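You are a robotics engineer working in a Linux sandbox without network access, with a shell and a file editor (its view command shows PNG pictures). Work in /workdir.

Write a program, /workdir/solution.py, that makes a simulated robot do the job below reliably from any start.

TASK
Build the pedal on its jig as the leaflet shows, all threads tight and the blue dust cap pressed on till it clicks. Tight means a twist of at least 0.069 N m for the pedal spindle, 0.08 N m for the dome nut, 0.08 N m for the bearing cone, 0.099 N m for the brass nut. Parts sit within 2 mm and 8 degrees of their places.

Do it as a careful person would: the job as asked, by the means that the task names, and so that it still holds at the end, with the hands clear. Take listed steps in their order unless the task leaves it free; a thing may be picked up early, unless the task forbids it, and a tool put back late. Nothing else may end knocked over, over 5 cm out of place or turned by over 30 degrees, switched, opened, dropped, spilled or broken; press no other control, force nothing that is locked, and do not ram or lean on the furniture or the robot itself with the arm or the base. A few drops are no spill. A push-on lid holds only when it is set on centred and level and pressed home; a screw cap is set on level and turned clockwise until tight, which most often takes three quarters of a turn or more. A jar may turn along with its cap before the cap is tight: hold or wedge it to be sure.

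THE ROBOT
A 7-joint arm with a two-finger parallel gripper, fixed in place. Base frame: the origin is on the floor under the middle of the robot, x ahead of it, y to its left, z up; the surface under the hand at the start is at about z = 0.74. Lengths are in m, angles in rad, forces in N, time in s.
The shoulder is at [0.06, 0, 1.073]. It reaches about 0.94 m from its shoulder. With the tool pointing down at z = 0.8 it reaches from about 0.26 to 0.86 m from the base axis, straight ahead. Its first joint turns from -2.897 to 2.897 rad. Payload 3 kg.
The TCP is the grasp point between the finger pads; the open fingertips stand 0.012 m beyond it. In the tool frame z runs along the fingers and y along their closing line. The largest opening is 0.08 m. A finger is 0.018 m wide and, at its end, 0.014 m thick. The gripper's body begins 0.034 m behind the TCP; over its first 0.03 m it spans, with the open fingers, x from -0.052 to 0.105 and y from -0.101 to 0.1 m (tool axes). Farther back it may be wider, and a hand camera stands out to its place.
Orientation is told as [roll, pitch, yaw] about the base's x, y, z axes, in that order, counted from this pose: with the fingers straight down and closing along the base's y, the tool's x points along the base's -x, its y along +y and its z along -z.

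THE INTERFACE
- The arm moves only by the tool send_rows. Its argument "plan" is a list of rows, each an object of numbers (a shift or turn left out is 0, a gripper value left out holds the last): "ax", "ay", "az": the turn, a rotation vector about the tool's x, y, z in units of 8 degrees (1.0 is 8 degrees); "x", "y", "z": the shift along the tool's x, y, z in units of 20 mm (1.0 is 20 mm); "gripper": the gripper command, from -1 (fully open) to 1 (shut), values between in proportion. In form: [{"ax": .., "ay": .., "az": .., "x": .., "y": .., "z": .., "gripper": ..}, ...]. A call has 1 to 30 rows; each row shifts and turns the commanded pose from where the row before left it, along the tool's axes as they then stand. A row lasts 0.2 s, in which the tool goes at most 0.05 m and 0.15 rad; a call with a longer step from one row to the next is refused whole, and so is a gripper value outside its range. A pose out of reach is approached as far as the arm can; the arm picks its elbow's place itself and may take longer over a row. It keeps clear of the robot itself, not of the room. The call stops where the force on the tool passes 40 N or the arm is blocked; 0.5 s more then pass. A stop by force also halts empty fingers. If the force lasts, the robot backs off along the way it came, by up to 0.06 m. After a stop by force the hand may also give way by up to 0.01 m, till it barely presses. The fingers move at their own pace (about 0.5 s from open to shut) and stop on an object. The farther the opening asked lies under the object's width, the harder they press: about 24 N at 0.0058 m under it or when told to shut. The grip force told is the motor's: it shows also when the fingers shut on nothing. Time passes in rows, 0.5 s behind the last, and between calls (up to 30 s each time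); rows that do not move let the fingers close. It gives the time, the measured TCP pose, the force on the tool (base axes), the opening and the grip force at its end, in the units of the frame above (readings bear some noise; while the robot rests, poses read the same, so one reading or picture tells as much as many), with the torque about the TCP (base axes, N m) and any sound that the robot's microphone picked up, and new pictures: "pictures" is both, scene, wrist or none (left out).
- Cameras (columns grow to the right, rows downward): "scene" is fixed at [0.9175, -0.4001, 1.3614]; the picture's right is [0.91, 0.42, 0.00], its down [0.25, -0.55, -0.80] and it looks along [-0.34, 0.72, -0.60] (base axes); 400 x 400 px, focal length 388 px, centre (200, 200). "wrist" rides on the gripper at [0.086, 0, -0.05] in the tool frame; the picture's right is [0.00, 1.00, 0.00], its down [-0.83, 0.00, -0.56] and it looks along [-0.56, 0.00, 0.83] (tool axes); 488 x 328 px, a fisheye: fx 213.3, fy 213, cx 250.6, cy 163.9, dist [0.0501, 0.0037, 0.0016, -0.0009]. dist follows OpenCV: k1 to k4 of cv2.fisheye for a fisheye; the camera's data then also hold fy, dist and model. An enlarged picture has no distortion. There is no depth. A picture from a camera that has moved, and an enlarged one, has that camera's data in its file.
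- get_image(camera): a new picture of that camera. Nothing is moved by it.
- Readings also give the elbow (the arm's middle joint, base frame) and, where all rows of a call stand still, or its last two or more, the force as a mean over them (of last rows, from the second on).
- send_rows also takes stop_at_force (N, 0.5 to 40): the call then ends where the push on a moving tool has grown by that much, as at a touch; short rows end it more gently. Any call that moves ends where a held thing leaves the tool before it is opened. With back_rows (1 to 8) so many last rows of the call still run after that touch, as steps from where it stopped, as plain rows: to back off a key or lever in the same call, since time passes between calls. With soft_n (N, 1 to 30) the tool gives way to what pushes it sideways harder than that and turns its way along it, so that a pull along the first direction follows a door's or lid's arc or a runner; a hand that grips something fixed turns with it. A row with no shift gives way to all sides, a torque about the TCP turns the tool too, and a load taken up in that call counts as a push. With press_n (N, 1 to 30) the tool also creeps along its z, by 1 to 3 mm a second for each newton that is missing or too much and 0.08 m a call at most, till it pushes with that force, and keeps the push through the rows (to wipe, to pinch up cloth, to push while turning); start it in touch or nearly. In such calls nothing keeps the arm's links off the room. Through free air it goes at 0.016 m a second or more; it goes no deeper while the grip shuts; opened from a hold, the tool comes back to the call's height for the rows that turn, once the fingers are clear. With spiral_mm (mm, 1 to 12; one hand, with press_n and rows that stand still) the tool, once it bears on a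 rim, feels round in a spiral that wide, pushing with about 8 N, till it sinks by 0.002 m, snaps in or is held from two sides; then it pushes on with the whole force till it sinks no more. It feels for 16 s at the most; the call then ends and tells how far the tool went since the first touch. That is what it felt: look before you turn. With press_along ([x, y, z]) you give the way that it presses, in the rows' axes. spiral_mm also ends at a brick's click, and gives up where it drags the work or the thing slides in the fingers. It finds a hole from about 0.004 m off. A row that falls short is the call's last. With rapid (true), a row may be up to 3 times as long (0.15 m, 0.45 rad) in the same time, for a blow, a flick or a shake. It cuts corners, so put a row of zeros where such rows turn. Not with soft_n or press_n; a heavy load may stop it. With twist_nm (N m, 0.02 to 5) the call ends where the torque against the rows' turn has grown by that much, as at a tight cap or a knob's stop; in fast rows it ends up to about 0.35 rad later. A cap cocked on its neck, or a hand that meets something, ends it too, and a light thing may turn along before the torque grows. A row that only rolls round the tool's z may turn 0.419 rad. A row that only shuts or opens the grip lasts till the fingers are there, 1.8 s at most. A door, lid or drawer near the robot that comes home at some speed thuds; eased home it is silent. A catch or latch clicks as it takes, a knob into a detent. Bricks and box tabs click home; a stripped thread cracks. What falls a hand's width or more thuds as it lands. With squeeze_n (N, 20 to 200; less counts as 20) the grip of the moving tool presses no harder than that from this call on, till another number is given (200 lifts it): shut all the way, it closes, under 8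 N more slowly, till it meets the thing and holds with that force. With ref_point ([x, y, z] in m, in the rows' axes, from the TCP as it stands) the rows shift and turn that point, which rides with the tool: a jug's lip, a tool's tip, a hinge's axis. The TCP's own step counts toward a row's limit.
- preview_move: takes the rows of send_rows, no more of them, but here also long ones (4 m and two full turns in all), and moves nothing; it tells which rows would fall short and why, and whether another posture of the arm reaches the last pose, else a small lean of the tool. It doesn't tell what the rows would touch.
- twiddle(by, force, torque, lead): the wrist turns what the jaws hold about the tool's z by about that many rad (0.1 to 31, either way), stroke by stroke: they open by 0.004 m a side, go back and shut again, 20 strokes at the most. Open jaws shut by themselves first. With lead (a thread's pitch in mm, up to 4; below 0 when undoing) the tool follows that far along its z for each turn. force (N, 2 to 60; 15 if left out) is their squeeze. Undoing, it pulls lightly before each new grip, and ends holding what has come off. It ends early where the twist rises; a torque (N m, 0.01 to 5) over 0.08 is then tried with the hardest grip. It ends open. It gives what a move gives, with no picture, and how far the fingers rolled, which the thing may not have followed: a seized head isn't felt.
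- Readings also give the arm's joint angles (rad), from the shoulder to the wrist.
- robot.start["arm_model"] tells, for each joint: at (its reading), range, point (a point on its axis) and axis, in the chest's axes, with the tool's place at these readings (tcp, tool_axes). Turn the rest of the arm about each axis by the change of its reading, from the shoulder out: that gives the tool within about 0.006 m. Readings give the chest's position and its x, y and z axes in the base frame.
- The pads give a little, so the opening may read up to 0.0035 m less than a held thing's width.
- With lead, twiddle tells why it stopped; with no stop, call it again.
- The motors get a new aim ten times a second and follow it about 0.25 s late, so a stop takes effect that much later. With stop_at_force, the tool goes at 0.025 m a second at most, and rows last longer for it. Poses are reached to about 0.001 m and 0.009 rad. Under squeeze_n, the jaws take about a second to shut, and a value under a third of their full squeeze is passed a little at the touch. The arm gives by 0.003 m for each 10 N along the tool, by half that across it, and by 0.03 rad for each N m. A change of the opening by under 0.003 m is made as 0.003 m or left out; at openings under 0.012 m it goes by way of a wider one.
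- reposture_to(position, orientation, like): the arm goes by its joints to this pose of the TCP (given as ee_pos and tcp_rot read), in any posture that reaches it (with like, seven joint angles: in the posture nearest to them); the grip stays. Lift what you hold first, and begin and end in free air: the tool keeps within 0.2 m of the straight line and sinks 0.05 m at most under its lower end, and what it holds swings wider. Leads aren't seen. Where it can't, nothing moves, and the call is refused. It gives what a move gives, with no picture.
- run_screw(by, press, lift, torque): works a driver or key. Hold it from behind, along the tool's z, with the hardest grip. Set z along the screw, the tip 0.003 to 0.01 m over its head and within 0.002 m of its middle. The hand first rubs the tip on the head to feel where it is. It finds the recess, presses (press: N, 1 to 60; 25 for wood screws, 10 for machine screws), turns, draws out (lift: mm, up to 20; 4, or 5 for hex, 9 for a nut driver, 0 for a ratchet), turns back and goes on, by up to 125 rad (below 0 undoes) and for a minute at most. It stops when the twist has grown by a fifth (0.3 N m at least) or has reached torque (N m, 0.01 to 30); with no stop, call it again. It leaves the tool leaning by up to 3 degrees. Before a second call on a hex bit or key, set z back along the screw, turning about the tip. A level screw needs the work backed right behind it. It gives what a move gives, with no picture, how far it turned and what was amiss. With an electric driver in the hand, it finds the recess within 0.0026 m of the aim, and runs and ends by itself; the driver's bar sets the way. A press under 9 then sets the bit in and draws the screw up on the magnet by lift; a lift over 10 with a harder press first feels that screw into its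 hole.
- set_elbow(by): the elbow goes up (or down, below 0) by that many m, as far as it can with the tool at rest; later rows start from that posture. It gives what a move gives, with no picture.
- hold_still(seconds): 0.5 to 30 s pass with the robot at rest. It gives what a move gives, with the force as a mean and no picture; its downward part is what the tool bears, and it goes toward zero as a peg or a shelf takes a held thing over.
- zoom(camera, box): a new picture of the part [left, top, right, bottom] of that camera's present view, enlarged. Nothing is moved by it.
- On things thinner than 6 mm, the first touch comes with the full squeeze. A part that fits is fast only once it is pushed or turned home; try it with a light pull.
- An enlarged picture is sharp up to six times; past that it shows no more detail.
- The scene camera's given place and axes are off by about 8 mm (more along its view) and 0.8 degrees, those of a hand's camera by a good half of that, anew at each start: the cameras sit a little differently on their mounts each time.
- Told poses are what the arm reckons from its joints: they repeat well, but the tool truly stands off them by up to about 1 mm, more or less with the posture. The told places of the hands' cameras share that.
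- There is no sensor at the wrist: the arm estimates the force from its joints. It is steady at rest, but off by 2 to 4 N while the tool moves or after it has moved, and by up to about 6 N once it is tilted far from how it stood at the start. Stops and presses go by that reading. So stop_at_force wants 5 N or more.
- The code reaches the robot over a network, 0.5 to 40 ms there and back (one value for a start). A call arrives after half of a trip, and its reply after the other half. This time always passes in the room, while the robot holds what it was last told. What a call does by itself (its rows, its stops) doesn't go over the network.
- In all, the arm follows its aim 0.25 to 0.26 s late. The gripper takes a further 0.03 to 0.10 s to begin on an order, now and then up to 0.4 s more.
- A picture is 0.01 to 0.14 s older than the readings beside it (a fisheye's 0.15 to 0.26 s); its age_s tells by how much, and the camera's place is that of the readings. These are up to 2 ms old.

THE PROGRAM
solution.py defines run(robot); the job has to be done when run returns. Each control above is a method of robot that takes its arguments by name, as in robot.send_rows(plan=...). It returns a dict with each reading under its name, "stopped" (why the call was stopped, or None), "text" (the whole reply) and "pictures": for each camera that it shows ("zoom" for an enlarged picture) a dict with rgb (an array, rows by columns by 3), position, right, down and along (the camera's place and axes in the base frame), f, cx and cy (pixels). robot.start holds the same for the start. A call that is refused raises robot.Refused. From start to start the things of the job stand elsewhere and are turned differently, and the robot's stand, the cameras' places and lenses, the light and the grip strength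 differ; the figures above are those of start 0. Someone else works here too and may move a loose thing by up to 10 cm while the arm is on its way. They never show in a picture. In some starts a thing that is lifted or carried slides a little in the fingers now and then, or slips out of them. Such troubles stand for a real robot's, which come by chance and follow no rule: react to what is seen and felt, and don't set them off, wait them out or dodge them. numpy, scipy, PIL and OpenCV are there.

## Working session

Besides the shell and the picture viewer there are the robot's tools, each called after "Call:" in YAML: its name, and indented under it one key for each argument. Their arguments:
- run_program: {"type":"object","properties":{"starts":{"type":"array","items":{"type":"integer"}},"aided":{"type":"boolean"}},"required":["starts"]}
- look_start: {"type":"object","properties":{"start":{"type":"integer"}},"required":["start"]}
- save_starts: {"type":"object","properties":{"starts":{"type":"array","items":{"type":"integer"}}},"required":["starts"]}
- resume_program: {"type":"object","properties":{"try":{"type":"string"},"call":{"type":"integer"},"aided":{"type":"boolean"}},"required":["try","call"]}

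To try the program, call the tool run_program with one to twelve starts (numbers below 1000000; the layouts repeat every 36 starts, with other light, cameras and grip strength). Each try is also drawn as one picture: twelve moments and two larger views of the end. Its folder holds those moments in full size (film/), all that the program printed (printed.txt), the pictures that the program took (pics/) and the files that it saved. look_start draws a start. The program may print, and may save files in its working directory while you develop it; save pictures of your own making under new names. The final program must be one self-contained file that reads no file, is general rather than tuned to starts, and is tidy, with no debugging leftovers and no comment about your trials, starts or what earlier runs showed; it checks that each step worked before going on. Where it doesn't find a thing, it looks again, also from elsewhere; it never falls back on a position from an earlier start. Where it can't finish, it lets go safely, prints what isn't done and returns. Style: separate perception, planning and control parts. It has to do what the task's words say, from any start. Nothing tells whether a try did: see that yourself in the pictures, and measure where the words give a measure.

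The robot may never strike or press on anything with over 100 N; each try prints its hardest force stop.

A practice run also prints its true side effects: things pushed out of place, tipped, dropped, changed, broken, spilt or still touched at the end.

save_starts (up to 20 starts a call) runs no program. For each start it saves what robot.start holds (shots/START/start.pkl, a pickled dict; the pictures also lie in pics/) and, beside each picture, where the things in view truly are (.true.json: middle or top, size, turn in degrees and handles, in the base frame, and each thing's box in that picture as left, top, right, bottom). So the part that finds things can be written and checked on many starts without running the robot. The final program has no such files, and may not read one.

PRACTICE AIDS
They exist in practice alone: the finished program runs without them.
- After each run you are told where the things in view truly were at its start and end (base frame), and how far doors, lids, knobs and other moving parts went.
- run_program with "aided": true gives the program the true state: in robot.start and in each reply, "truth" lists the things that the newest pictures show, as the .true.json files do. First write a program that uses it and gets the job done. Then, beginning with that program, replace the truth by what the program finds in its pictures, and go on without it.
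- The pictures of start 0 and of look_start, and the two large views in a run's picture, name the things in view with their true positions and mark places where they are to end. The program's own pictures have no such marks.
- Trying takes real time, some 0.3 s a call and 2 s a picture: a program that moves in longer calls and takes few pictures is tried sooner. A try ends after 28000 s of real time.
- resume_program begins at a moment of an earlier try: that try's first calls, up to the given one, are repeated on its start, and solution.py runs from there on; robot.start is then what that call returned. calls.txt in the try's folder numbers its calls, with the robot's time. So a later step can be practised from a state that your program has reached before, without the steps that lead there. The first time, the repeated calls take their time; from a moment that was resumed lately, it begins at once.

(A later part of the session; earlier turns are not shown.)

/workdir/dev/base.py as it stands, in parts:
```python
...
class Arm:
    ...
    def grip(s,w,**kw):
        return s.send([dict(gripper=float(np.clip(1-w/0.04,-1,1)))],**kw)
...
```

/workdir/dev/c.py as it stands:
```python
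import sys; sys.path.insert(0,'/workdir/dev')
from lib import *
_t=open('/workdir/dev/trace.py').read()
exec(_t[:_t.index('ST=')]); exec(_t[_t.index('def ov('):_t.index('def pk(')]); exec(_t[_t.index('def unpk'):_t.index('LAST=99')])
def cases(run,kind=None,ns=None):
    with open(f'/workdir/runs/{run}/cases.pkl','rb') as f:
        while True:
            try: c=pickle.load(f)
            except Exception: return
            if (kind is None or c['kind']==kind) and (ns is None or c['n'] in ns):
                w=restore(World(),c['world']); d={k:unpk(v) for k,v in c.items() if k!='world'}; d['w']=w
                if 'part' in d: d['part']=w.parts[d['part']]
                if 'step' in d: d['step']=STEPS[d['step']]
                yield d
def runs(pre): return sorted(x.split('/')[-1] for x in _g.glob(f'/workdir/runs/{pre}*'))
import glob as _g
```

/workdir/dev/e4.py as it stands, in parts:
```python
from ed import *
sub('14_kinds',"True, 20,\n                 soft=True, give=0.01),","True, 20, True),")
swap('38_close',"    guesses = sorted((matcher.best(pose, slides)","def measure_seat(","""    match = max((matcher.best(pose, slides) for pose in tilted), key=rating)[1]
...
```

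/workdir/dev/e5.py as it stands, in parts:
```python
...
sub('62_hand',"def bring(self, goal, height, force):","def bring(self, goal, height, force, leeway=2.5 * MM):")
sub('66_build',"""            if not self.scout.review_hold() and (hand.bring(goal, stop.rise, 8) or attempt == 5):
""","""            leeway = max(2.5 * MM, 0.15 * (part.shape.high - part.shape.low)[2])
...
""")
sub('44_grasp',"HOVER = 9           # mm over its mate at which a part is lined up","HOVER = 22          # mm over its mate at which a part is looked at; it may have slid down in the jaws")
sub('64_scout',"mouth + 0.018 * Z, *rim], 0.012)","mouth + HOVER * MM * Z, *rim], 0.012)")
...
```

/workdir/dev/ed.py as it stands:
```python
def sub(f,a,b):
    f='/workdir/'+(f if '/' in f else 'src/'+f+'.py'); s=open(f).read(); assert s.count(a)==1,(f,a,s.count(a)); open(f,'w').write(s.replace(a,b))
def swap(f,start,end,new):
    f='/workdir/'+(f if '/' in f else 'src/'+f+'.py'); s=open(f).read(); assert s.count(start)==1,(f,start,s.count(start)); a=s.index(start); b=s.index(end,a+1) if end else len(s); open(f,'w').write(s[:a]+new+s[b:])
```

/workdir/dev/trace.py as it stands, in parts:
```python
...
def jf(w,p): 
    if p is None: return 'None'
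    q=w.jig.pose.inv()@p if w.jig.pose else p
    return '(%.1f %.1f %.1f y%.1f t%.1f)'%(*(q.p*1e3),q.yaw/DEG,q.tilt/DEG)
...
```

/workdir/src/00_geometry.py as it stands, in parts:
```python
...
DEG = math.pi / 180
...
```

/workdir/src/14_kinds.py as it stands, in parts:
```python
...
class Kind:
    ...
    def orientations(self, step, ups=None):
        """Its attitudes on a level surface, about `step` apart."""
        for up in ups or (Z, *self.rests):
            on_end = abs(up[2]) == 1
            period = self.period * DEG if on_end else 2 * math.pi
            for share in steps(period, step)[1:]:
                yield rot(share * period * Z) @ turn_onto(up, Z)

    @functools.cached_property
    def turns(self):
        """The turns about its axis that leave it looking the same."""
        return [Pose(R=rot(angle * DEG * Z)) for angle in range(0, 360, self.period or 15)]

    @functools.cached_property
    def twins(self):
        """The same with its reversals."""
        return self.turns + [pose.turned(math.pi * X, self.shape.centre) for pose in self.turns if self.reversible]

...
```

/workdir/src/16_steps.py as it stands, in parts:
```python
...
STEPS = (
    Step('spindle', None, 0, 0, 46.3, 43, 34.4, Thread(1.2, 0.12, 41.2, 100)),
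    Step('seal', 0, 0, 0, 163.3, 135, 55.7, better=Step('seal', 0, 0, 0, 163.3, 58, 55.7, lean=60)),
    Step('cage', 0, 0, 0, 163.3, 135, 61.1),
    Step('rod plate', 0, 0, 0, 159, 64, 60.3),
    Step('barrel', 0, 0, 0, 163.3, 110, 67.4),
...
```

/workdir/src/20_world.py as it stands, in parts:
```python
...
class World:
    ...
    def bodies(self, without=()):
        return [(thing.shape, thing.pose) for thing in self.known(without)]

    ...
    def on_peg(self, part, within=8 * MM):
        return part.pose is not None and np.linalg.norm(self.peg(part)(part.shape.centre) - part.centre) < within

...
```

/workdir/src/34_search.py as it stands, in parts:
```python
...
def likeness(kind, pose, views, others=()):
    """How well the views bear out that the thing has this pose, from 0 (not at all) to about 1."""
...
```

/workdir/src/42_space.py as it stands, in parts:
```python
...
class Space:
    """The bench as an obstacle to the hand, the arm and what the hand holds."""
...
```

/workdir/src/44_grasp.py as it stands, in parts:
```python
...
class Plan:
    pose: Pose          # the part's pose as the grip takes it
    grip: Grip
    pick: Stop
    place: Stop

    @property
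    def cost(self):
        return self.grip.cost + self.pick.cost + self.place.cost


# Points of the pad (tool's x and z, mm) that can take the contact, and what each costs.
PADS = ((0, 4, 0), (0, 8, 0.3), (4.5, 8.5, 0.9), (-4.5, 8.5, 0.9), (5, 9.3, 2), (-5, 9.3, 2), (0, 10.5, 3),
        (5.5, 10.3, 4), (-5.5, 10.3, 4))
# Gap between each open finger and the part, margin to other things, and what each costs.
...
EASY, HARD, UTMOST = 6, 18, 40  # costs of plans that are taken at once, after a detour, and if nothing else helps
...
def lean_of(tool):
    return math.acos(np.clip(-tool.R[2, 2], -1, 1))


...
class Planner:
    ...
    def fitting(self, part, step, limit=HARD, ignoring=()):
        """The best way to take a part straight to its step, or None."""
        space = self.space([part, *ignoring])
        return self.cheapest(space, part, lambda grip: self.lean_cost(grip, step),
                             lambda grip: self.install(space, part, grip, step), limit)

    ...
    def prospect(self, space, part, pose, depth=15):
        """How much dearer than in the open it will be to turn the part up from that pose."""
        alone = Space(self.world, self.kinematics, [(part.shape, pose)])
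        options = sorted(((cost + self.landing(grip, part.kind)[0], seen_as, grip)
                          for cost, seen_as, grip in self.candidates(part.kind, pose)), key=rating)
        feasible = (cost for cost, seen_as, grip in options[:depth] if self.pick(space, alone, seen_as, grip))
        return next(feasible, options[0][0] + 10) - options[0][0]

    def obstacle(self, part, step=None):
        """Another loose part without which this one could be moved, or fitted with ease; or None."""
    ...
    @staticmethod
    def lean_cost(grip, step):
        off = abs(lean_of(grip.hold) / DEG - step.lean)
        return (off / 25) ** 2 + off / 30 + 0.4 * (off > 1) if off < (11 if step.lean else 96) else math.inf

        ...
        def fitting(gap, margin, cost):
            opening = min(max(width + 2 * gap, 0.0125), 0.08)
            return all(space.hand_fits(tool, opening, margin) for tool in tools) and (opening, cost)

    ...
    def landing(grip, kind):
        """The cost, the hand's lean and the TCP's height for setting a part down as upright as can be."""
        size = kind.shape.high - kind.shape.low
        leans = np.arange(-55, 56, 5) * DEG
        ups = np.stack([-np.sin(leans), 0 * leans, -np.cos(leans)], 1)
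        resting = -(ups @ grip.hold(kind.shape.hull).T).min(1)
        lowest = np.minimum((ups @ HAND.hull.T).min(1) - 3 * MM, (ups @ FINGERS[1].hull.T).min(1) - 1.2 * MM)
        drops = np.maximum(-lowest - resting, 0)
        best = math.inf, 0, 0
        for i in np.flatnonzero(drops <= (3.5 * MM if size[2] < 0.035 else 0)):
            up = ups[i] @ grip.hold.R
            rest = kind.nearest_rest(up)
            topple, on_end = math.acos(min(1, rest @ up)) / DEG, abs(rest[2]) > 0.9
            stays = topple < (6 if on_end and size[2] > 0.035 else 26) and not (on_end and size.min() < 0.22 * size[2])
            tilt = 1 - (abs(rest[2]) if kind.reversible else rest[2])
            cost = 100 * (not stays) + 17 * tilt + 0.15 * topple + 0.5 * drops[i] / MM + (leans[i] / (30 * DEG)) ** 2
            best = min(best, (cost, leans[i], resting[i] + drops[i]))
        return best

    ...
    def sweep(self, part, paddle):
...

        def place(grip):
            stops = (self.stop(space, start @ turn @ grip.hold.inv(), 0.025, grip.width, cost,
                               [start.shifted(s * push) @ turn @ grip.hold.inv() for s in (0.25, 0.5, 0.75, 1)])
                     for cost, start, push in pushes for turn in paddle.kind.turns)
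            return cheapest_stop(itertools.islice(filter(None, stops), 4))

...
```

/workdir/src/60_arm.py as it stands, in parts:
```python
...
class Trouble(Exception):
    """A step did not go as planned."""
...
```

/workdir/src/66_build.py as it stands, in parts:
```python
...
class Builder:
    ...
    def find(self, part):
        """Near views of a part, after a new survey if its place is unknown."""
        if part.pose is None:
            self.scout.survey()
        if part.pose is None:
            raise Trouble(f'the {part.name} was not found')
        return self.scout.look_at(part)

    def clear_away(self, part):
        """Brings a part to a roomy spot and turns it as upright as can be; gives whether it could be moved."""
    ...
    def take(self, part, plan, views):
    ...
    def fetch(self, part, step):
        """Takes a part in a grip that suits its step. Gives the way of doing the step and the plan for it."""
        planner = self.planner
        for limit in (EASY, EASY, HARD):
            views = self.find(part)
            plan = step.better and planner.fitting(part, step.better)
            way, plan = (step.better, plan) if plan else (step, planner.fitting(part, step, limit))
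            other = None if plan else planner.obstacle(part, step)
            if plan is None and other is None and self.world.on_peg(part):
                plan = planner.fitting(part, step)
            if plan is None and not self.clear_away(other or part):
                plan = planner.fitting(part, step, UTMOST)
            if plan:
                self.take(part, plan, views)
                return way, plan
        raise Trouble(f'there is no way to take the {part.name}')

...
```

```bash
cd /workdir/dev; python - <<'EOF'
from ed import *
import re
sub('14_kinds','''    @functools.cached_property
    def turns(self):''','''    @property
    def slender(self):
        """Whether it is too thin to be stood on its end."""
        size = self.shape.high - self.shape.low
        return size.min() < 0.22 * size[2]

    @functools.cached_property
    def turns(self):''')
sub('44_grasp',"not (on_end and size.min() < 0.22 * size[2])","not (on_end and kind.slender)")
sub('44_grasp','''        """How much dearer than in the open it will be to turn the part up from that pose."""
        alone = Space(self.world, self.kinematics, [(part.shape, pose)])
        options = sorted(((cost + self.landing(grip, part.kind)[0], seen_as, grip)
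''','''        """How much dearer than in the open it will be to turn the part up from that pose."""
        def ending(grip):
            return self.lean_cost(grip) if part.kind.slender else self.landing(grip, part.kind)[0]

        alone = Space(self.world, self.kinematics, [(part.shape, pose)])
        options = sorted(((cost + ending(grip), seen_as, grip)
''')
sub('44_grasp','''    def lean_cost(grip, step):
        off = abs(lean_of(grip.hold) / DEG - step.lean)
        return (off / 25) ** 2 + off / 30 + 0.4 * (off > 1) if off < (11 if step.lean else 96) else math.inf''','''    def lean_cost(grip, lean=0):
        """The cost of a grip that holds the part upright with the hand at another lean (degrees) than that one."""
        off = abs(lean_of(grip.hold) / DEG - lean)
        return (off / 25) ** 2 + off / 30 + 0.4 * (off > 1) if off < (11 if lean else 96) else math.inf''')
f='/workdir/src/44_grasp.py'; s=open(f).read(); s=s.replace('lean_cost(grip, step)','lean_cost(grip, step.lean)'); open(f,'w').write(s)
swap('66_build','        planner = self.planner\n        for limit in','    def place(','''        planner, limit = self.planner, EASY
        for attempt in range(4):
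            views = self.find(part)
            plan = step.better and planner.fitting(part, step.better)
            way, plan = (step.better, plan) if plan else (step, planner.fitting(part, step, limit))
            other = None if plan else planner.obstacle(part, step)
            if plan is None and other is None and self.world.on_peg(part):
                plan = planner.fitting(part, step)
            if plan is None and not self.clear_away(other or part):
                plan = planner.fitting(part, step, UTMOST)
            if plan:
                self.take(part, plan, views)
                return way, plan
            limit = UTMOST if attempt > 1 or part.kind.slender else HARD if attempt or not other else EASY
        raise Trouble(f'there is no way to take the {part.name}')

''')
EOF
export OMP_NUM_THREADS=1; (python d1.py 038_start186 reflector spindle > /tmp/a.txt ) & (python d1.py 038_start184 spindle > /tmp/b.txt;  python d1.py 038_start182 spindle >> /tmp/b.txt); wait; cat /tmp/a.txt /tmp/b.txt | cut -c1-170
```

```text
spindle [0. 0. 1.] fit c0.3 (g0.0 p0.0 s0.3) w11 pad[0. 4.] pick f149 l0 o21 > f-125 l0 z41.2 t0 o21 0s
spindle [ 1.   0.  -0.1] T c19 t95 ; utmost c13.9 (g3.5 p4.0 s6.3) w11 pad[ 0.  10.5] pick f163 l-50 o21 > f55 l45 z41.2 t0 o21 6s
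spindle [ 1.   0.  -0.1] T c19 t95 ; utmost NONE 7s
reflector [0. 0. 1.] fit c0.3 (g0.0 p0.0 s0.3) w4 pad[0. 4.] pick f117 l0 o14 > f91 l0 z128.0 t0 o14 0s
reflector [1. 0. 0.] T c22 t85 ; utmost c17.1 (g6.5 p1.1 s9.5) w16 pad[-5.5 10.3] pick f164 l-25 o26 > f-178 l65 z128.0 t0 o26 2s
reflector [1. 0. 0.] T c22 t85 ; utmost c17.1 (g6.5 p1.1 s9.5) w16 pad[-5.5 10.3] pick f164 l-25 o26 > f-178 l65 z128.0 t0 o26 2s
spindle [0. 0. 1.] fit c0.3 (g0.0 p0.0 s0.3) w11 pad[0. 4.] pick f165 l0 o21 > f-125 l0 z41.2 t0 o21 0s
spindle [ 1.   0.  -0.1] T c19 t95 ; utmost NONE 17s
spindle [ 1.   0.  -0.1] T c19 t95 ; utmost NONE 7s
spindle [0. 0. 1.] fit c0.3 (g0.0 p0.0 s0.3) w11 pad[0. 4.] pick f149 l0 o21 > f-124 l0 z41.2 t0 o21 0s
spindle [ 1.   0.  -0.1] T c19 t95 ; utmost c17.6 (g2.5 p6.3 s8.8) w11 pad[-5.   9.3] pick f170 l-55 o19 > f-170 l40 z41.2 t0 o21 13s
spindle [ 1.   0.  -0.1] T c20 t95 ; utmost c17.6 (g2.5 p6.3 s8.8) w11 pad[-5.   9.3] pick f-159 l-55 o19 > f-170 l40 z41.2 t0 o21 11s
```

```bash
cd /workdir; grep -n -B14 -A22 "cage did not go on" runs/038_start184/log.txt | cut -c1-200
```

```text
261-1400 810  line #107 dome nut s0.77 (-30.0 1.5 139.7 y-31.9 t0.2) exp 139.3 0.8s
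262-1400 810 == STEP 12 cage real 2106 cpu 151
263-1404 813  look #108 cage s0.73 FREE (-156.8 -151.9 23.5 y-16.5 t0.0) moved 2.4 0.3s
264-1408 816  look #109 cage s0.84 flat (-156.9 -151.2 22.9 y-15.8 t0.3) moved 1.6 0.7s
265-1408 816  plan fitting cage c2.8 w22 pad[0 4] pick f134 l0 o32 > f-180 l0 z153 o32 0.3s
266-1414 819  conf #110 s0.82 alone 0.73/146 flat (-156.7 -151.3 22.8 y-134.9 t0.3) d [ 0.1 -0.2 -0.1]
267-1416 821  align 2 [-0.4  0.2  1. ] 0.2deg
268-1422 825  took o20.5/21.6 F18 off [ 0.   0.  -0.1]
269-1427 829  hold #111 s0.85 d [ 0.66 -0.01 -0.07] [-0.1  0.1  0. ] o20.5
270-1427 829  seat #112 s0.91 (0.2 0.0 163.3 y-0.0 t0.0) was (0.1 0.1 163.3 y-0.0 t0.0)
271-1429 831  align 2 [ 0.1 -0.1  0.5] 0.4deg
272-1431 832  release (0.3 -0.4 153.5 y-90.2 t0.3)
273-1443 842  line #113 cage s0.00 (0.1 0.1 140.0 y-0.0 t0.0) exp 140.0 0.2s
274-1447 845  line #114 cage s0.00 (-3.8 -2.5 168.9 y-0.1 t8.9) exp 140.0 0.3s
275:1447 845 TROUBLE the cage did not go on o79.9 F0.1
276-1448 846 == STEP 12 cage real 2155 cpu 155
277-1454 852  line #115 cage s0.39 (-1.4 6.8 146.4 y-0.8 t3.1) exp 140.0 0.3s
278-1459 855  line #116 cage s0.14 (-0.1 0.9 139.7 y-0.4 t2.6) exp 140.0 0.4s
279-1471 878 survey #117 1.5s cage None; cap (-36.4 85.7 -0.7 y45.0 t1.4)
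280-1487 901 survey #118 2.6s cage None
281-1503 924 survey #119 1.2s cage None; cap (-35.4 86.9 -1.8 y45.0 t1.3)
282-1520 947 survey #120 2.2s cage None
283-1520 947 TROUBLE the cage was not found o79.9 F0.0
284-1524 948 == STEP 12 cage real 2268 cpu 173
285-1534 956  line #121 cage s0.27 (-0.4 0.8 140.8 y-0.0 t2.7) exp 140.0 0.3s
286-1539 959  line #122 cage s0.47 (-1.6 -1.1 142.8 y-0.6 t1.6) exp 140.0 0.4s
287-1542 962  look #123 cage s0.30 FREE (-1.2 0.6 141.1 y-0.7 t1.8) moved 2.4 0.1s
288-1546 965  look #124 cage s0.28 FREE (-0.3 0.3 140.6 y-0.9 t1.3) moved 2.9 0.2s
289-1551 968  look #125 cage s0.31 FREE (-0.2 0.3 141.1 y-0.4 t4.7) moved 2.5 0.5s
290-1551 968 TROUBLE the cage is not where it was o79.9 F0.0
291-1552 969 == STEP 12 cage real 2295 cpu 177
292-1558 975  line #126 cage s0.63 (-0.3 0.3 140.8 y-0.0 t1.2) exp 140.0 0.3s
293-1558 975 == STEP 13 cone real 2301 cpu 178
294-1563 978  look #127 cone s0.94 flat (132.0 -78.0 20.5 y60.0 t0.0) moved 0.3 0.3s
295-1563 978  plan fitting cone c1.8 w15 pad[0 8] pick f29 l0 o25 > f-125 l0 z149 o25 0.2s
296-1569 981  conf #128 s0.86 alone 0.78/204 flat (132.2 -78.1 20.4 y120.0 t0.0) d [ 0.1 -0.2 -0.1]
297-1571 983  align 2 [-0.2  0.  -0.4] 0.3deg
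```

```bash
cd /workdir; R=runs/038_start184; python - <<'EOF'
import cv2,glob,numpy as np
R='/workdir/runs/038_start184/'
ims=[cv2.imread(glob.glob(R+'o%03d*'%n)[0]) for n in (114,116,126)]
W=max(i.shape[1] for i in ims)
cv2.imwrite('/workdir/m.png',np.vstack([np.pad(i,((0,0),(0,W-i.shape[1]),(0,0))) for i in ims]))
EOF
cat src/38_close.py; grep -n "def likeness" -A22 src/34_search.py
```

```text
FINE = (1.5, 1, 0.7, 0.5, 0.35)     # mm within which edges are sought, round by round
DOUBT = 0.09    # by how much an unexpected pose has to fit better than the expected one


def polish(world, part, pose, views):
    """Refines a part's pose, taking it to rest flat on something unless the views speak against that.

    Gives the likeness, the pose and whether it is plain that the part rests so.
    """
    others, shape = world.bodies([part]), part.shape
    turn, lift = 0.4 if part.kind.keyed and world.on_peg(part) else 8, 0.8 if len(views) > 1 else 0.1
    free, lead = fit_pose(shape, pose, views, (2, 2, 2, 5, 5, 8), others, FINE), math.inf
    if part.kind.marks:
        pose, lead = likeliest_flip(part.kind.marks, free, views, others)
        free = fit_pose(shape, pose, views, (2, 2, 2, 5, 5, 8), others, FINE)
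    results = [(likeness(part.kind, free, views, others)[0] - DOUBT, free, False)]
    for guess in (pose, free):
        flat = world.settled(part, guess, views[-1].pose.p - guess(shape.centre))
        if flat:
            flat = fit_pose(shape, flat, views, (2, 2, lift, 0.2, 0.2, turn), others, FINE)
            results.append((likeness(part.kind, flat, views, others)[0], flat, lead > 11))
    return max(results, key=rating)


def likeliest_flip(marks, pose, views, others):
    """Of the four poses that fill the same box, the one whose marks are best confirmed, and its lead."""
    flips = [pose @ Pose().turned(math.pi * axis, marks.centre) for axis in (0 * X, X, Y, Z)]
    evidence = [sum((edge_hits(view, marks, flip, others)[0] - 0.45).sum() for view in views) for flip in flips]
    return flips[np.argmax(evidence)], np.diff(sorted(evidence))[-1]


def examine(world, part, views, hints=()):
    """Finds a part in near views of the place where it was; gives what `polish` gives."""
    guesses, found, eye = [part.pose], [part.pose, *hints], views[0].pose.p
    if world.on_peg(part, 0.03):
        found += [world.peg(part), find_on_peg(world, part, views)[1]]
    if not world.on_peg(part):
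        guesses += resting_poses(part.kind, eye, unit(part.centre - eye), world)
    found.append(search(part.kind, views, guesses, 5 * MM, world.bodies([part]))[1])
    if part.kind.marks:
        found.append(found[-1].turned(math.pi / 2 * found[-1].R[:, 2], found[-1](part.shape.centre)))
    return max((polish(world, part, pose, views) for pose in found), key=rating)


def measure_hold(kind, grip, views, others):
    """How a part sits in the jaws now, given the grip that they had on it."""
    tool, contact, shape = views[0].tool, grip.contact, kind.shape.squeezed(grip.hold.R[1], 1 - kind.give)
    expected, across = tool @ grip.hold, tool.R[:, 1]
    aside = unit(np.cross(across, expected(contact) - views[0].pose.p))
    away = np.cross(aside, across)

    def fitted(pose, spread):
        pose = fit_pose(shape, pose, views, spread, others, FINE, expected, np.c_[aside, across, away], contact)
        return edge_support(shape, pose, views, others)[0], pose

    firm = fitted(expected, (0.45, 0.15, 0.1, 0.5, 0.3 if kind.soft else 1.2, 0.5))
    matcher = Matcher(kind, views[:1], expected(shape.centre), 0.02, max(MM, shape.radius / 40), others)
    slides = (matcher.step * lattice(int(0.009 / matcher.step), 0, int(0.013 / matcher.step)) + 0.006 * Z) @ tool.R.T
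    tilted = [expected.turned(angle * DEG * across, expected(contact)) for angle in range(-45, 46, 3)]
    match = max((matcher.best(pose, slides) for pose in tilted), key=rating)[1]
    guesses = [pose.shifted(depth * MM * away) for pose in (match, firm[1]) for depth in (-2.5, 0, 2.5)]
    guesses += [expected.shifted(slide * MM * tool.R[:, 2]) for slide in range(-3, 22, 3)]
    slid = max((fitted(guess, (4, 0.15, 3, 0.5, 15, 0.5)) for guess in guesses), key=rating)
    return tool.inv() @ (slid if slid[0] > firm[0] + DOUBT * (2 if kind.soft else 1) else firm)[1]


def measure_seat(world, step, views, others):
    """How well near views show the mouth of a step's mate, and the step's entry pose as it shows there."""
    mate, seat = world.mate(step), world.seat(step, step.entry)
    mouth = mate.pose.inv() @ seat
    start = world.nominal(STEPS[step.mate]) if step.rocks else mate.pose
    play = 1.5 * MM * (lattice(int(2 * step.sway), 1, 0) @ seat.R.T if step.rocks else lattice(0, 0, 0))
    spread = (step.sway, 1, 0.05, 0.3, 0.3, 3 if step.rocks else 0.1)
    starts = [start @ Pose(R=rot(angle * DEG * Z)) for angle in {-step.swivel, 0, step.swivel}]
    fits = [fit_pose(mate.shape, pose.shifted(shift), views, spread, others, FINE, axes=seat.R, pivot=mouth.p)
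            for pose in starts for shift in play]
    support, seen = max(((edge_support(mate.shape, pose, views, others)[0], pose) for pose in fits), key=rating)
    seen = (seen if support > LIKELY else start) @ mouth
    return support, upright([*seen.p[:2], seat.p[2]], seen.yaw)


def find_in_line(world, part, step, views, expected):
    """Looks for a part on the line of its seat: upright at about the expected height, unless the views
    speak against that. Gives the likeness and the pose."""
    kind, shape, others, seat = part.kind, part.shape, world.bodies([part]), world.seat(step, expected)
    yaws = [Pose(R=rot(angle * DEG * Z)) for angle in ((0, 15, 30, 45) if kind.period == 60 else (0,))]

    def fitted(pose, spread):
        pose = fit_pose(shape, pose, views, spread, others, FINE)
        return likeness(kind, pose, views, others)[0], pose

    if step.thread or step.snaps:
        slack = 0.5 if step.rocks and len(views) > 1 else 0.1
        near = [fitted(seat.shifted(rise * MM * Z) @ yaw, (slack, slack, 1.5, 0.3, 0.3, 10))
                for yaw in yaws for rise in (-1, 0, 1)]
    else:
        play = 1.5 * MM * lattice(1 if step.x else 0, 0, 0) @ seat.R.T
        near = [fitted(seat.shifted(shift), (1, 1, 0.03, *[1 if step.x else 0.1] * 2, 5)) for shift in play]
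    span = (step.entry + 3 - step.seat) * MM
    matcher = Matcher(kind, views, world.seat(step)(shape.centre) + span / 2 * Z, span, MM, others)
    bases = [world.seat(step).shifted(share * span * Z) @ yaw for share in steps(span, 8 * MM) for yaw in yaws]
    guesses = sorted((matcher.best(base, MM * lattice(3, 3, 4)) for base in bases), key=rating)[-2:]
    far = [fitted(matcher.climb(*guess, 6 * DEG)[1], (1.5, 1.5, 2, 8, 8, 10)) for guess in guesses]
    return max(near + [(score - DOUBT, pose) for score, pose in far if world.height(pose) > step.seat - 1], key=rating)
80:def likeness(kind, pose, views, others=()):
81-    """How well the views bear out that the thing has this pose, from 0 (not at all) to about 1."""
82-    support, count = edge_support(kind.shape, pose, views, others)
83-    core = pose(kind.shape.core)
84-    colours = np.concatenate([view.colour_at(core[~view.hidden(core, others)]) for view in views] + [[]])
85-    share = np.sum(colours == kind.colour) / (np.sum(colours != UNSEEN) + 5)
86-    usual = 0.05 if kind.colour in (METAL, BOARD) else 0.35
87-    in_view = max([np.mean(view.colour_at(core) != UNSEEN) for view in views] + [0])
88-    return support * count / (count + 25) * (0.55 + 0.55 * min(1, share / usual)) * min(1, in_view / 0.6), count
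89-
90-
91-def crops(views, kind, pose, margin=0.012):
92-    parts = [view.crop(pose(kind.shape.hull), margin) for view in views]
93-    return [part for part in parts if part is not None]
94-
95-
96-def search_step(kind):
97-    return np.clip(kind.shape.radius / 18, 0.8 * MM, 7 * MM)
98-
99-
100-def attitudes(kind, ups=None):
101-    return list(kind.orientations(1.7 * search_step(kind) / kind.shape.radius, ups))
102-
```

View /workdir/m.png

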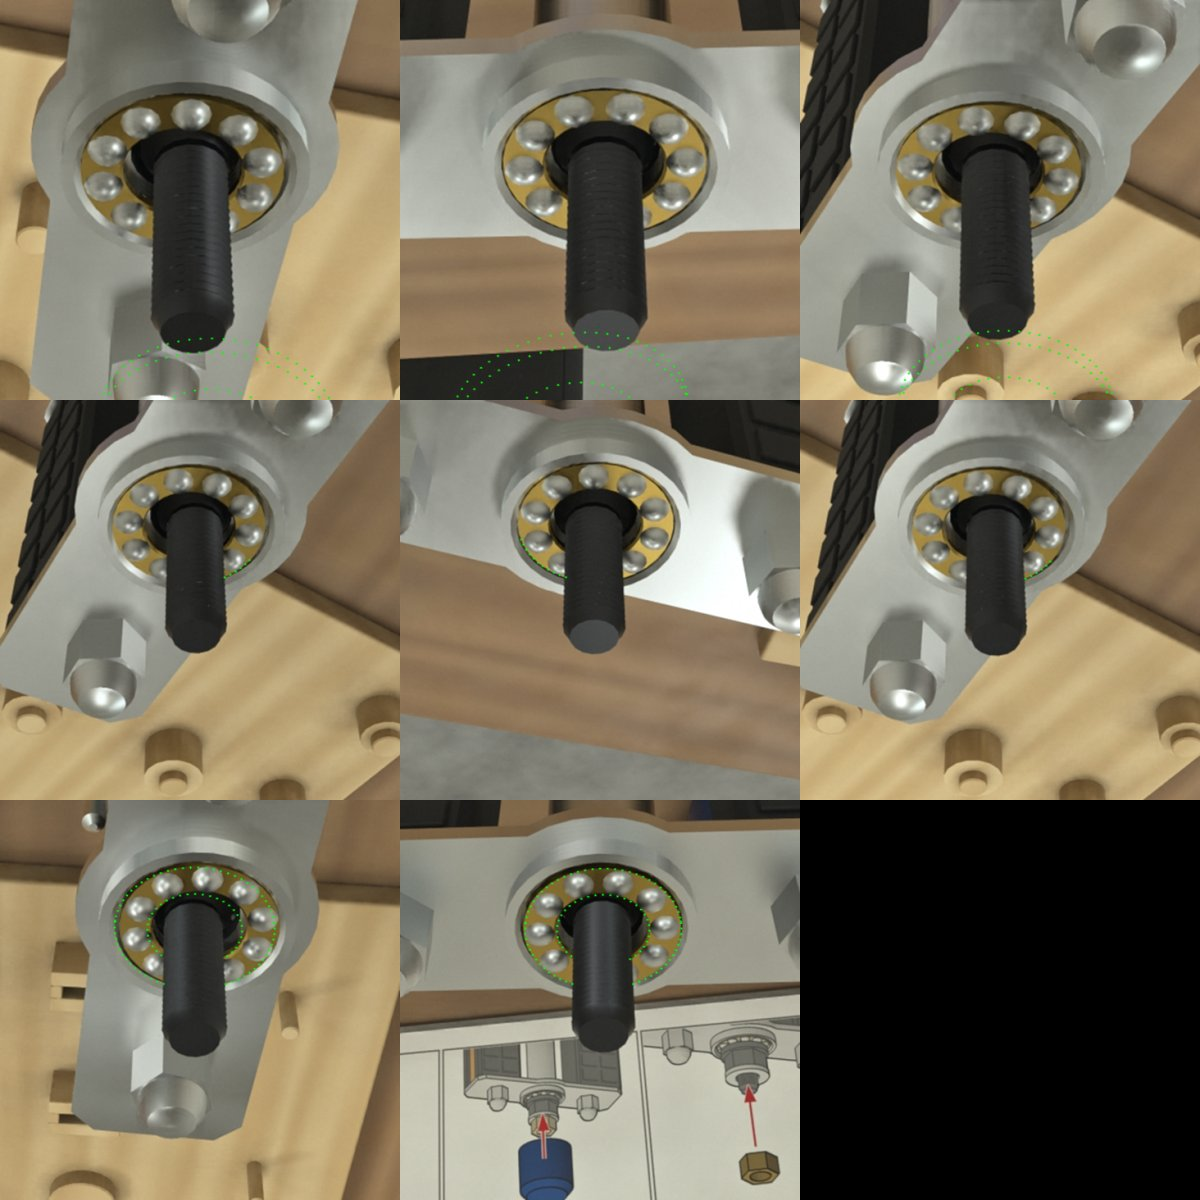

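```bash
cd /workdir/dev; grep -n "def cup_plate_shape" -A14 ../src/12_models.py; grep -n "def cage_shape" -A8 ../src/12_models.py;  grep -n "def hidden_from" -A22 ../src/*.py; grep -n "def blocks\|def hides" -A25 ../src/10_shape.py; python - <<'EOF'
from c import *
for run in runs('038')+runs('033'):
    for c in cases(run,'line'):
        if c['step'] is STEPS[12]:
            w=c['w']; p=c['part']; print(run,c['n'],jf(w,w.built[9].pose),jf(w,c['out']),'%.2f %d'%likeness(p.kind,c['out'],c['views'],w.bodies([p])))
EOF
```

```text
27:def cup_plate_shape():
28-    shape = plate_into(Shape(), 0, 2.5).lathe([(13.4, 2.5), (13.4, 5.8)], rims=[1]).circle(12.05, 5.8)
29-    for z in (0, 2.5):
30-        shape.circle(3.4, z, (-30, 0)).circle(3.4, z, (30, 0))
31-    return shape.circle(5.3, 0).done()
32-
33-
34-def block_shape(marks_only=False):
35-    """The origin lies in the square hole, the slot is on the +x side and open at the top.
36-
37-    Its marks are the edges that tell its sides and ends apart.
38-    """
39-    half, top = [(-11, -10.5), (-9.4, -12.1), (16.2, -12.1), (17.8, -10.5)], 69.6
40-    slot = [(17.8, -5.7), (15.7, -5.7), (15.7, -8.25), (11, -8.25)]
41-
134:def cage_shape():
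135-    """The brass ring, with three of its balls to rest on."""
136-    shape = ring_shape(10.8, 6.4, 1.25, 2.8)
137-    for at in ngon(3, 8.5):
138-        shape.solid(ngon(4, 0.5, at), 0, ngon(4, 0.5, at), 4)
139-    return shape.done()
140-
141-
142-def dome_nut_shape():
../src/30_view.py:120:def hidden_from(eye, points, bodies):
../src/30_view.py-121-    """Which of the points the (shape, pose) pairs hide from an eye."""
../src/30_view.py-122-    hidden, rays = np.zeros(len(points), bool), unit(points - eye)
../src/30_view.py-123-    for shape, pose in bodies:
../src/30_view.py-124-        to_centre = pose(shape.centre) - eye
../src/30_view.py-125-        near = ~hidden & (to_centre @ to_centre - (rays @ to_centre) ** 2 < (shape.radius + MM) ** 2)
../src/30_view.py-126-        if near.any():
../src/30_view.py-127-            back = pose.inv()
../src/30_view.py-128-            hidden[near] = shape.hides(back(points[near]), back(eye))
../src/30_view.py-129-    return hidden
../src/30_view.py-130-
../src/30_view.py-131-
../src/30_view.py-132-def sample(image, pixels):
../src/30_view.py-133-    pixels = (pixels - 0.5).astype(np.float32)
../src/30_view.py-134-    return cv2.remap(image, pixels[..., 0], pixels[..., 1], cv2.INTER_LINEAR, borderMode=cv2.BORDER_REPLICATE)
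../src/30_view.py-135-
../src/30_view.py-136-
../src/30_view.py-137-def visible_contour(view, shape, pose, others=(), most=500):
../src/30_view.py-138-    """Points and tangents (shape's frame) of the shape's edges that show in the view."""
../src/30_view.py-139-    eye = pose.inv()(view.pose.p)
../src/30_view.py-140-    points, tangents = shape.contour(eye)
../src/30_view.py-141-    keep = np.flatnonzero(view.inside(view.project(pose(points))))
../src/30_view.py-142-    keep = keep[::1 + len(keep) // (2 * most)]
135:    def hides(self, points, eye):
136-        """Which of the points (shape's frame) the solid hides from the eye."""
137-        normals, offsets = self.planes[..., :3].reshape(-1, 3), self.planes[..., 3].ravel() + self.halo
138-        start = (points @ normals.T - offsets).reshape(len(points), *self.planes.shape[:2])
139-        end = (normals @ eye - offsets).reshape(self.planes.shape[:2])
140-        with np.errstate(divide='ignore', invalid='ignore'):
141-            t = start / (start - end)
142-        enters = np.where(start > 0, np.where(end > 0, np.inf, t), 0).max(2)
143-        leaves = np.where((start <= 0) & (end > 0), t, 1).min(2)
144-        return (enters < leaves).any(1)
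145-
146-    def distance(self, points):
147-        """A lower bound of each point's distance to the solid; below 0 inside it."""
148-        heights = points @ self.planes[..., :3].reshape(-1, 3).T - self.planes[..., 3].ravel()
149-        return heights.reshape(len(points), *self.planes.shape[:2]).max(2).min(1)
150-
151-
152-def steps(length, gap):
153-    """Even shares from 0 to 1 of a length, at most `gap` apart."""
154-    return np.linspace(0, 1, 1 + max(1, math.ceil(length / gap - 1e-9)))
155-
156-
157-def ngon(n, r, at=(0, 0), start=0.0):
158-    angles = start * DEG + 2 * math.pi * np.arange(n) / n
159-    return [(at[0] + r * math.cos(t), at[1] + r * math.sin(t)) for t in angles]
160-
038_start180 90 (-0.0 0.8 137.0 y-2.4 t0.1) (-0.0 0.8 140.0 y0.1 t0.1) 0.36 181
038_start180 91 (-0.0 0.8 137.0 y-2.4 t0.1) (0.3 0.9 140.4 y-0.1 t0.7) 0.52 278
038_start184 113 (0.2 0.8 137.2 y-3.4 t0.1) (0.1 0.1 140.0 y-0.0 t0.0) 0.00 0
038_start184 114 (0.2 0.8 137.2 y-3.4 t0.1) (-3.8 -2.5 168.9 y-0.1 t8.9) 0.10 192
038_start184 115 (0.2 0.8 137.2 y-3.4 t0.1) (-1.4 6.8 146.4 y-0.8 t3.1) 0.49 265
038_start184 116 (0.2 0.8 137.2 y-3.4 t0.1) (-0.1 0.9 139.7 y-0.4 t2.6) 0.23 23
038_start184 121 (0.2 0.8 137.2 y-3.4 t0.1) (-0.4 0.8 140.8 y-0.0 t2.7) 0.35 185
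038_start184 122 (0.2 0.8 137.2 y-3.4 t0.1) (-1.6 -1.1 142.8 y-0.6 t1.6) 0.61 400
038_start184 126 (0.2 0.8 137.2 y-3.4 t0.1) (-0.3 0.3 140.8 y-0.0 t1.2) 0.72 187
038_start185 110 (-0.2 0.7 137.3 y-2.0 t0.2) (0.9 1.1 140.9 y-0.0 t1.4) 0.54 188
038_start185 111 (-0.2 0.7 137.3 y-2.0 t0.2) (0.6 1.1 141.0 y-0.0 t1.1) 0.45 281
038_start186 132 (-0.4 1.0 137.0 y-2.7 t0.1) (-0.2 1.4 140.0 y-0.3 t0.1) 0.38 184
038_start186 133 (-0.4 1.0 137.0 y-2.7 t0.1) (0.2 1.4 140.0 y-0.7 t0.2) 0.38 271
038_start190 108 (0.5 0.7 137.0 y-2.9 t0.1) (1.1 1.0 140.8 y0.7 t2.7) 0.49 188
038_start190 109 (0.5 0.7 137.0 y-2.9 t0.1) (1.3 1.1 140.0 y-1.6 t0.1) 0.33 273
038_start195 101 (0.3 0.7 137.0 y-2.6 t0.0) (1.1 0.8 140.3 y0.0 t1.3) 0.72 183
038_start196 97 (-0.0 0.6 137.0 y-3.9 t0.0) (0.9 0.1 140.0 y-0.4 t0.1) 0.70 182
038_start199 95 (0.1 0.8 137.0 y-2.9 t0.1) (0.6 1.3 140.0 y-0.1 t0.1) 0.37 180
038_start199 96 (0.1 0.8 137.0 y-2.9 t0.1) (0.7 1.1 140.0 y-1.6 t0.1) 0.37 273
033_start109 118 (0.4 0.9 137.0 y-2.2 t0.0) (1.3 1.2 141.1 y0.0 t1.4) 0.74 188
033_start111 100 (0.2 0.2 137.0 y-3.2 t0.1) (0.7 1.1 140.0 y0.1 t0.0) 0.37 181
033_start111 101 (0.2 0.2 137.0 y-3.2 t0.1) (0.9 1.0 140.6 y-0.1 t1.6) 0.51 277
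033_start120 102 (-0.1 0.8 137.0 y-3.1 t0.1) (0.3 1.3 140.0 y0.2 t0.1) 0.35 183
033_start120 103 (-0.1 0.8 137.0 y-3.1 t0.1) (0.4 1.2 140.4 y-0.1 t2.1) 0.54 277
033_start127 108 (0.0 0.9 137.0 y-3.3 t0.1) (-0.2 1.0 140.0 y0.1 t0.1) 0.73 182
033_start80 102 (0.2 0.9 137.0 y-2.4 t0.0) (0.3 0.6 140.0 y-0.0 t0.1) 0.41 182
033_start80 103 (0.2 0.9 137.0 y-2.4 t0.0) (0.4 0.6 140.0 y-0.5 t0.2) 0.42 272
033_start81 173 (0.4 0.7 137.0 y-4.0 t0.1) (-0.0 0.9 140.0 y0.0 t0.1) 0.40 182
033_start81 174 (0.4 0.7 137.0 y-4.0 t0.1) (0.1 0.8 140.0 y-0.0 t0.1) 0.40 272
```

```bash
cd /workdir; sed -n 1,134p src/10_shape.py; sed -n 1,32p src/12_models.py; grep -n "LIKELY\b.*=\|SURE.*=" src/*.py
```

```text
# ----------------------------------------------------------------------------------------------
# Models
# ----------------------------------------------------------------------------------------------

class Shape:
    """A solid made of convex pieces, with the edges that a camera can see on it.

    It is built in millimetres and kept in metres.
    """

    SIDES = 12

    def __init__(self, spacing=1.5):
        self.spacing = spacing
        self.pieces = []    # corner points and bounding planes of each convex piece
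        self.edges = []     # point and tangent of each sample on a sharp edge
        self.limbs = []     # centre, radius, slope of each sample on a round surface's outline

    def _count(self, length):
        return max(1, int(length / self.spacing + 0.63))

    def line(self, a, b):
        a, b = np.array(a, float), np.array(b, float)
        n = self._count(np.linalg.norm(b - a))
        self.edges += [(*(a + (b - a) * (i + 0.5) / n), *unit(b - a)) for i in range(n)]
        return self

    def path(self, points):
            self.line(a, b)
        return self

    def outline(self, polygon, z):
        return self.path([(*q, z) for q in [*polygon, polygon[0]]])

    def circle(self, r, z, at=(0, 0), span=(0, 360)):
        n = max(8, self._count(r * (span[1] - span[0]) * DEG))
        for t in (span[0] + (span[1] - span[0]) * (np.arange(n) + 0.5) / n) * DEG:
            c, s = math.cos(t), math.sin(t)
            self.edges.append((at[0] + r * c, at[1] + r * s, z, -s, c, 0))
        return self

    def solid(self, lower, z0, upper, z1):
        """A convex piece between two anticlockwise polygons."""
        a = np.array([(*q, z0) for q in lower], float)
        b = np.array([(*q, z1) for q in upper], float)
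        normals = unit(np.cross(np.roll(a, -1, 0) - a + np.roll(b, -1, 0) - b, b - a))
        planes = [(*n, n @ q) for n, q in zip(normals, a)] + [(0, 0, -1, -z0), (0, 0, 1, z1)]
        self.pieces.append((np.vstack([a, b]), np.array(planes)))
        return self

    def prism(self, polygon, z0, z1, lower=True, upper=True, sides=True):
        self.solid(polygon, z0, polygon, z1)
        for wanted, z in ((lower, z0), (upper, z1)):
            if wanted:
                self.outline(polygon, z)
        if sides:
            for q in polygon:
                self.line((*q, z0), (*q, z1))
        return self

    def lathe(self, profile, at=(0, 0), rims=None):
        """A round solid from (radius, height) pairs; `rims` lists those that show as edges."""
        for (r0, z0), (r1, z1) in zip(profile, profile[1:]):
            if z1 > z0:
                self.solid(ngon(self.SIDES, r0, at), z0, ngon(self.SIDES, r1, at), z1)
                n = self._count(z1 - z0)
                self.limbs += [(*at, z0 + t * (z1 - z0), r0 + t * (r1 - r0), (r1 - r0) / (z1 - z0))
                               for t in (np.arange(n) + 0.5) / n]
        for i in range(len(profile)) if rims is None else rims:
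            self.circle(*profile[i], at)
        return self

    def done(self, halo=-0.06):
        """Ends the building. The solid hides what lies within `halo` of it."""
        self.edges = np.array(self.edges, float).reshape(-1, 6) * [MM, MM, MM, 1, 1, 1]
        self.limbs = np.array(self.limbs, float).reshape(-1, 5) * [MM, MM, MM, MM, 1]
        self.corners = [corners * MM for corners, _ in self.pieces]
        most = max(len(planes) for _, planes in self.pieces)
        self.planes = np.array([np.resize(planes, (most, 4)) for _, planes in self.pieces]) * [1, 1, 1, MM]
        points = np.vstack(self.corners + [self.edges[:, :3]])
        self.hull = points[ConvexHull(points).vertices]
        self.sample = self.hull[::1 + len(self.hull) // 24]
        self.low, self.high = points.min(0), points.max(0)
        self.centre = (self.low + self.high) / 2
        self.radius = np.linalg.norm(self.hull - self.centre, axis=1).max()
        self.halo = halo * MM
        return self

    def skin(self):
        """Points spread over the solid's surface."""
        gap = max(2.5 * MM, self.radius / 25)
        points = []
        for corners in self.corners:
            lower, upper = np.split(corners, 2)
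            rings = [lower + t * (upper - lower) for t in steps(np.abs(upper - lower).max(), gap)]
            middle = upper.mean(0)
            rings += [middle + t * (upper - middle) for t in steps(np.abs(upper - middle).max(), 1.6 * gap)]
            for ring in rings:
                points += [a + np.outer(steps(np.linalg.norm(b - a), gap)[1:], b - a)
                           for a, b in zip(ring, np.roll(ring, -1, 0))]
        points = np.vstack(points)
        return points[np.unique(np.round(points / (0.6 * gap)), axis=0, return_index=True)[1]]

    def core(self):
        """Points spread evenly through the solid."""
        points = np.random.default_rng(0).uniform(self.low, self.high, (1500, 3))
        return points[self.distance(points) < 0][:60]

    def squeezed(self, axis, share):
        """How it looks when it is pressed to a share of its size along an axis."""
        shape, scale = copy.copy(self), np.eye(3) + (share - 1) * np.outer(axis, axis)
        shape.edges = np.hstack([(self.edges[:, :3] - self.centre) @ scale + self.centre, self.edges[:, 3:]])
        shape.limbs = self.limbs * [1, 1, 1, share, 1]
        normals = self.planes[..., :3] @ np.linalg.inv(scale)
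        shape.planes = np.dstack([normals, self.planes[..., 3] + (normals - self.planes[..., :3]) @ self.centre])
        return shape

    def contour(self, eye):
        """Points and tangents of all edges and outlines, for an eye in the shape's frame."""
        points, tangents = [self.edges[:, :3]], [self.edges[:, 3:]]
        centre, r, slope = self.limbs[:, :3], self.limbs[:, 3], self.limbs[:, 4]
        to_eye = eye - centre
        cosine = (r + slope * to_eye[:, 2]) / np.maximum(np.hypot(to_eye[:, 0], to_eye[:, 1]), 1e-9)
        ok = np.abs(cosine) < 0.97
        for side in (1, -1):
            t = np.arctan2(to_eye[ok, 1], to_eye[ok, 0]) + side * np.arccos(cosine[ok])
            out = np.stack([np.cos(t), np.sin(t), 0 * t], 1)
            points.append(centre[ok] + r[ok, None] * out)
            tangents.append(unit(slope[ok, None] * out + Z))
        return np.vstack(points), np.vstack(tangents)

def plate_into(shape, z0, z1):
    """The outline that both end plates share."""
    half, side, cut, bulge = 48, 14.1, 4, 17
    shape.solid(box(96, 28.2, cut=cut), z0, box(96, 28.2, cut=cut), z1)
    shape.solid(ngon(12, bulge), z0, ngon(12, bulge), z1)
    meet, angle = math.sqrt(bulge ** 2 - side ** 2), math.asin(side / bulge) / DEG
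    for z, k in itertools.product((z0, z1), (1, -1)):
        end = [(meet, -side), (half - cut, -side), (half, cut - side), (half, side - cut), (half - cut, side),
               (meet, side)]
        shape.path([(k * x, y, z) for x, y in end])
        shape.circle(bulge, z, span=(k * angle, k * (180 - angle))[::k])
    return shape


def ring_shape(outer, inner, z0, z1, spacing=1.0):
    return Shape(spacing).lathe([(outer, z0), (outer, z1)]).circle(inner, z0).circle(inner, z1)


def rod_plate_shape():
    shape = plate_into(Shape(), 4.5, 7).circle(5.8, 7).lathe([(13.4, 0), (13.4, 4.5)], rims=[0]).circle(12, 0)
    for x in (-30, 30):
        shape.prism(box(5.8, 5.8, (x, 0)), 7, 75.5, lower=False)
        shape.lathe([(2.95, 75.5), (2.95, 84.8), (2, 85.8)], (x, 0), rims=[2])
    return shape.done()


def cup_plate_shape():
    shape = plate_into(Shape(), 0, 2.5).lathe([(13.4, 2.5), (13.4, 5.8)], rims=[1]).circle(12.05, 5.8)
    for z in (0, 2.5):
        shape.circle(3.4, z, (-30, 0)).circle(3.4, z, (30, 0))
    return shape.circle(5.3, 0).done()

src/34_search.py:3:FAINT, LIKELY, SURE, CLEAR = 0.18, 0.3, 0.42, 0.52
src/64_scout.py:143:            if score > LIKELY and (count <= 30 or alone > 0.7 * LIKELY):
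```

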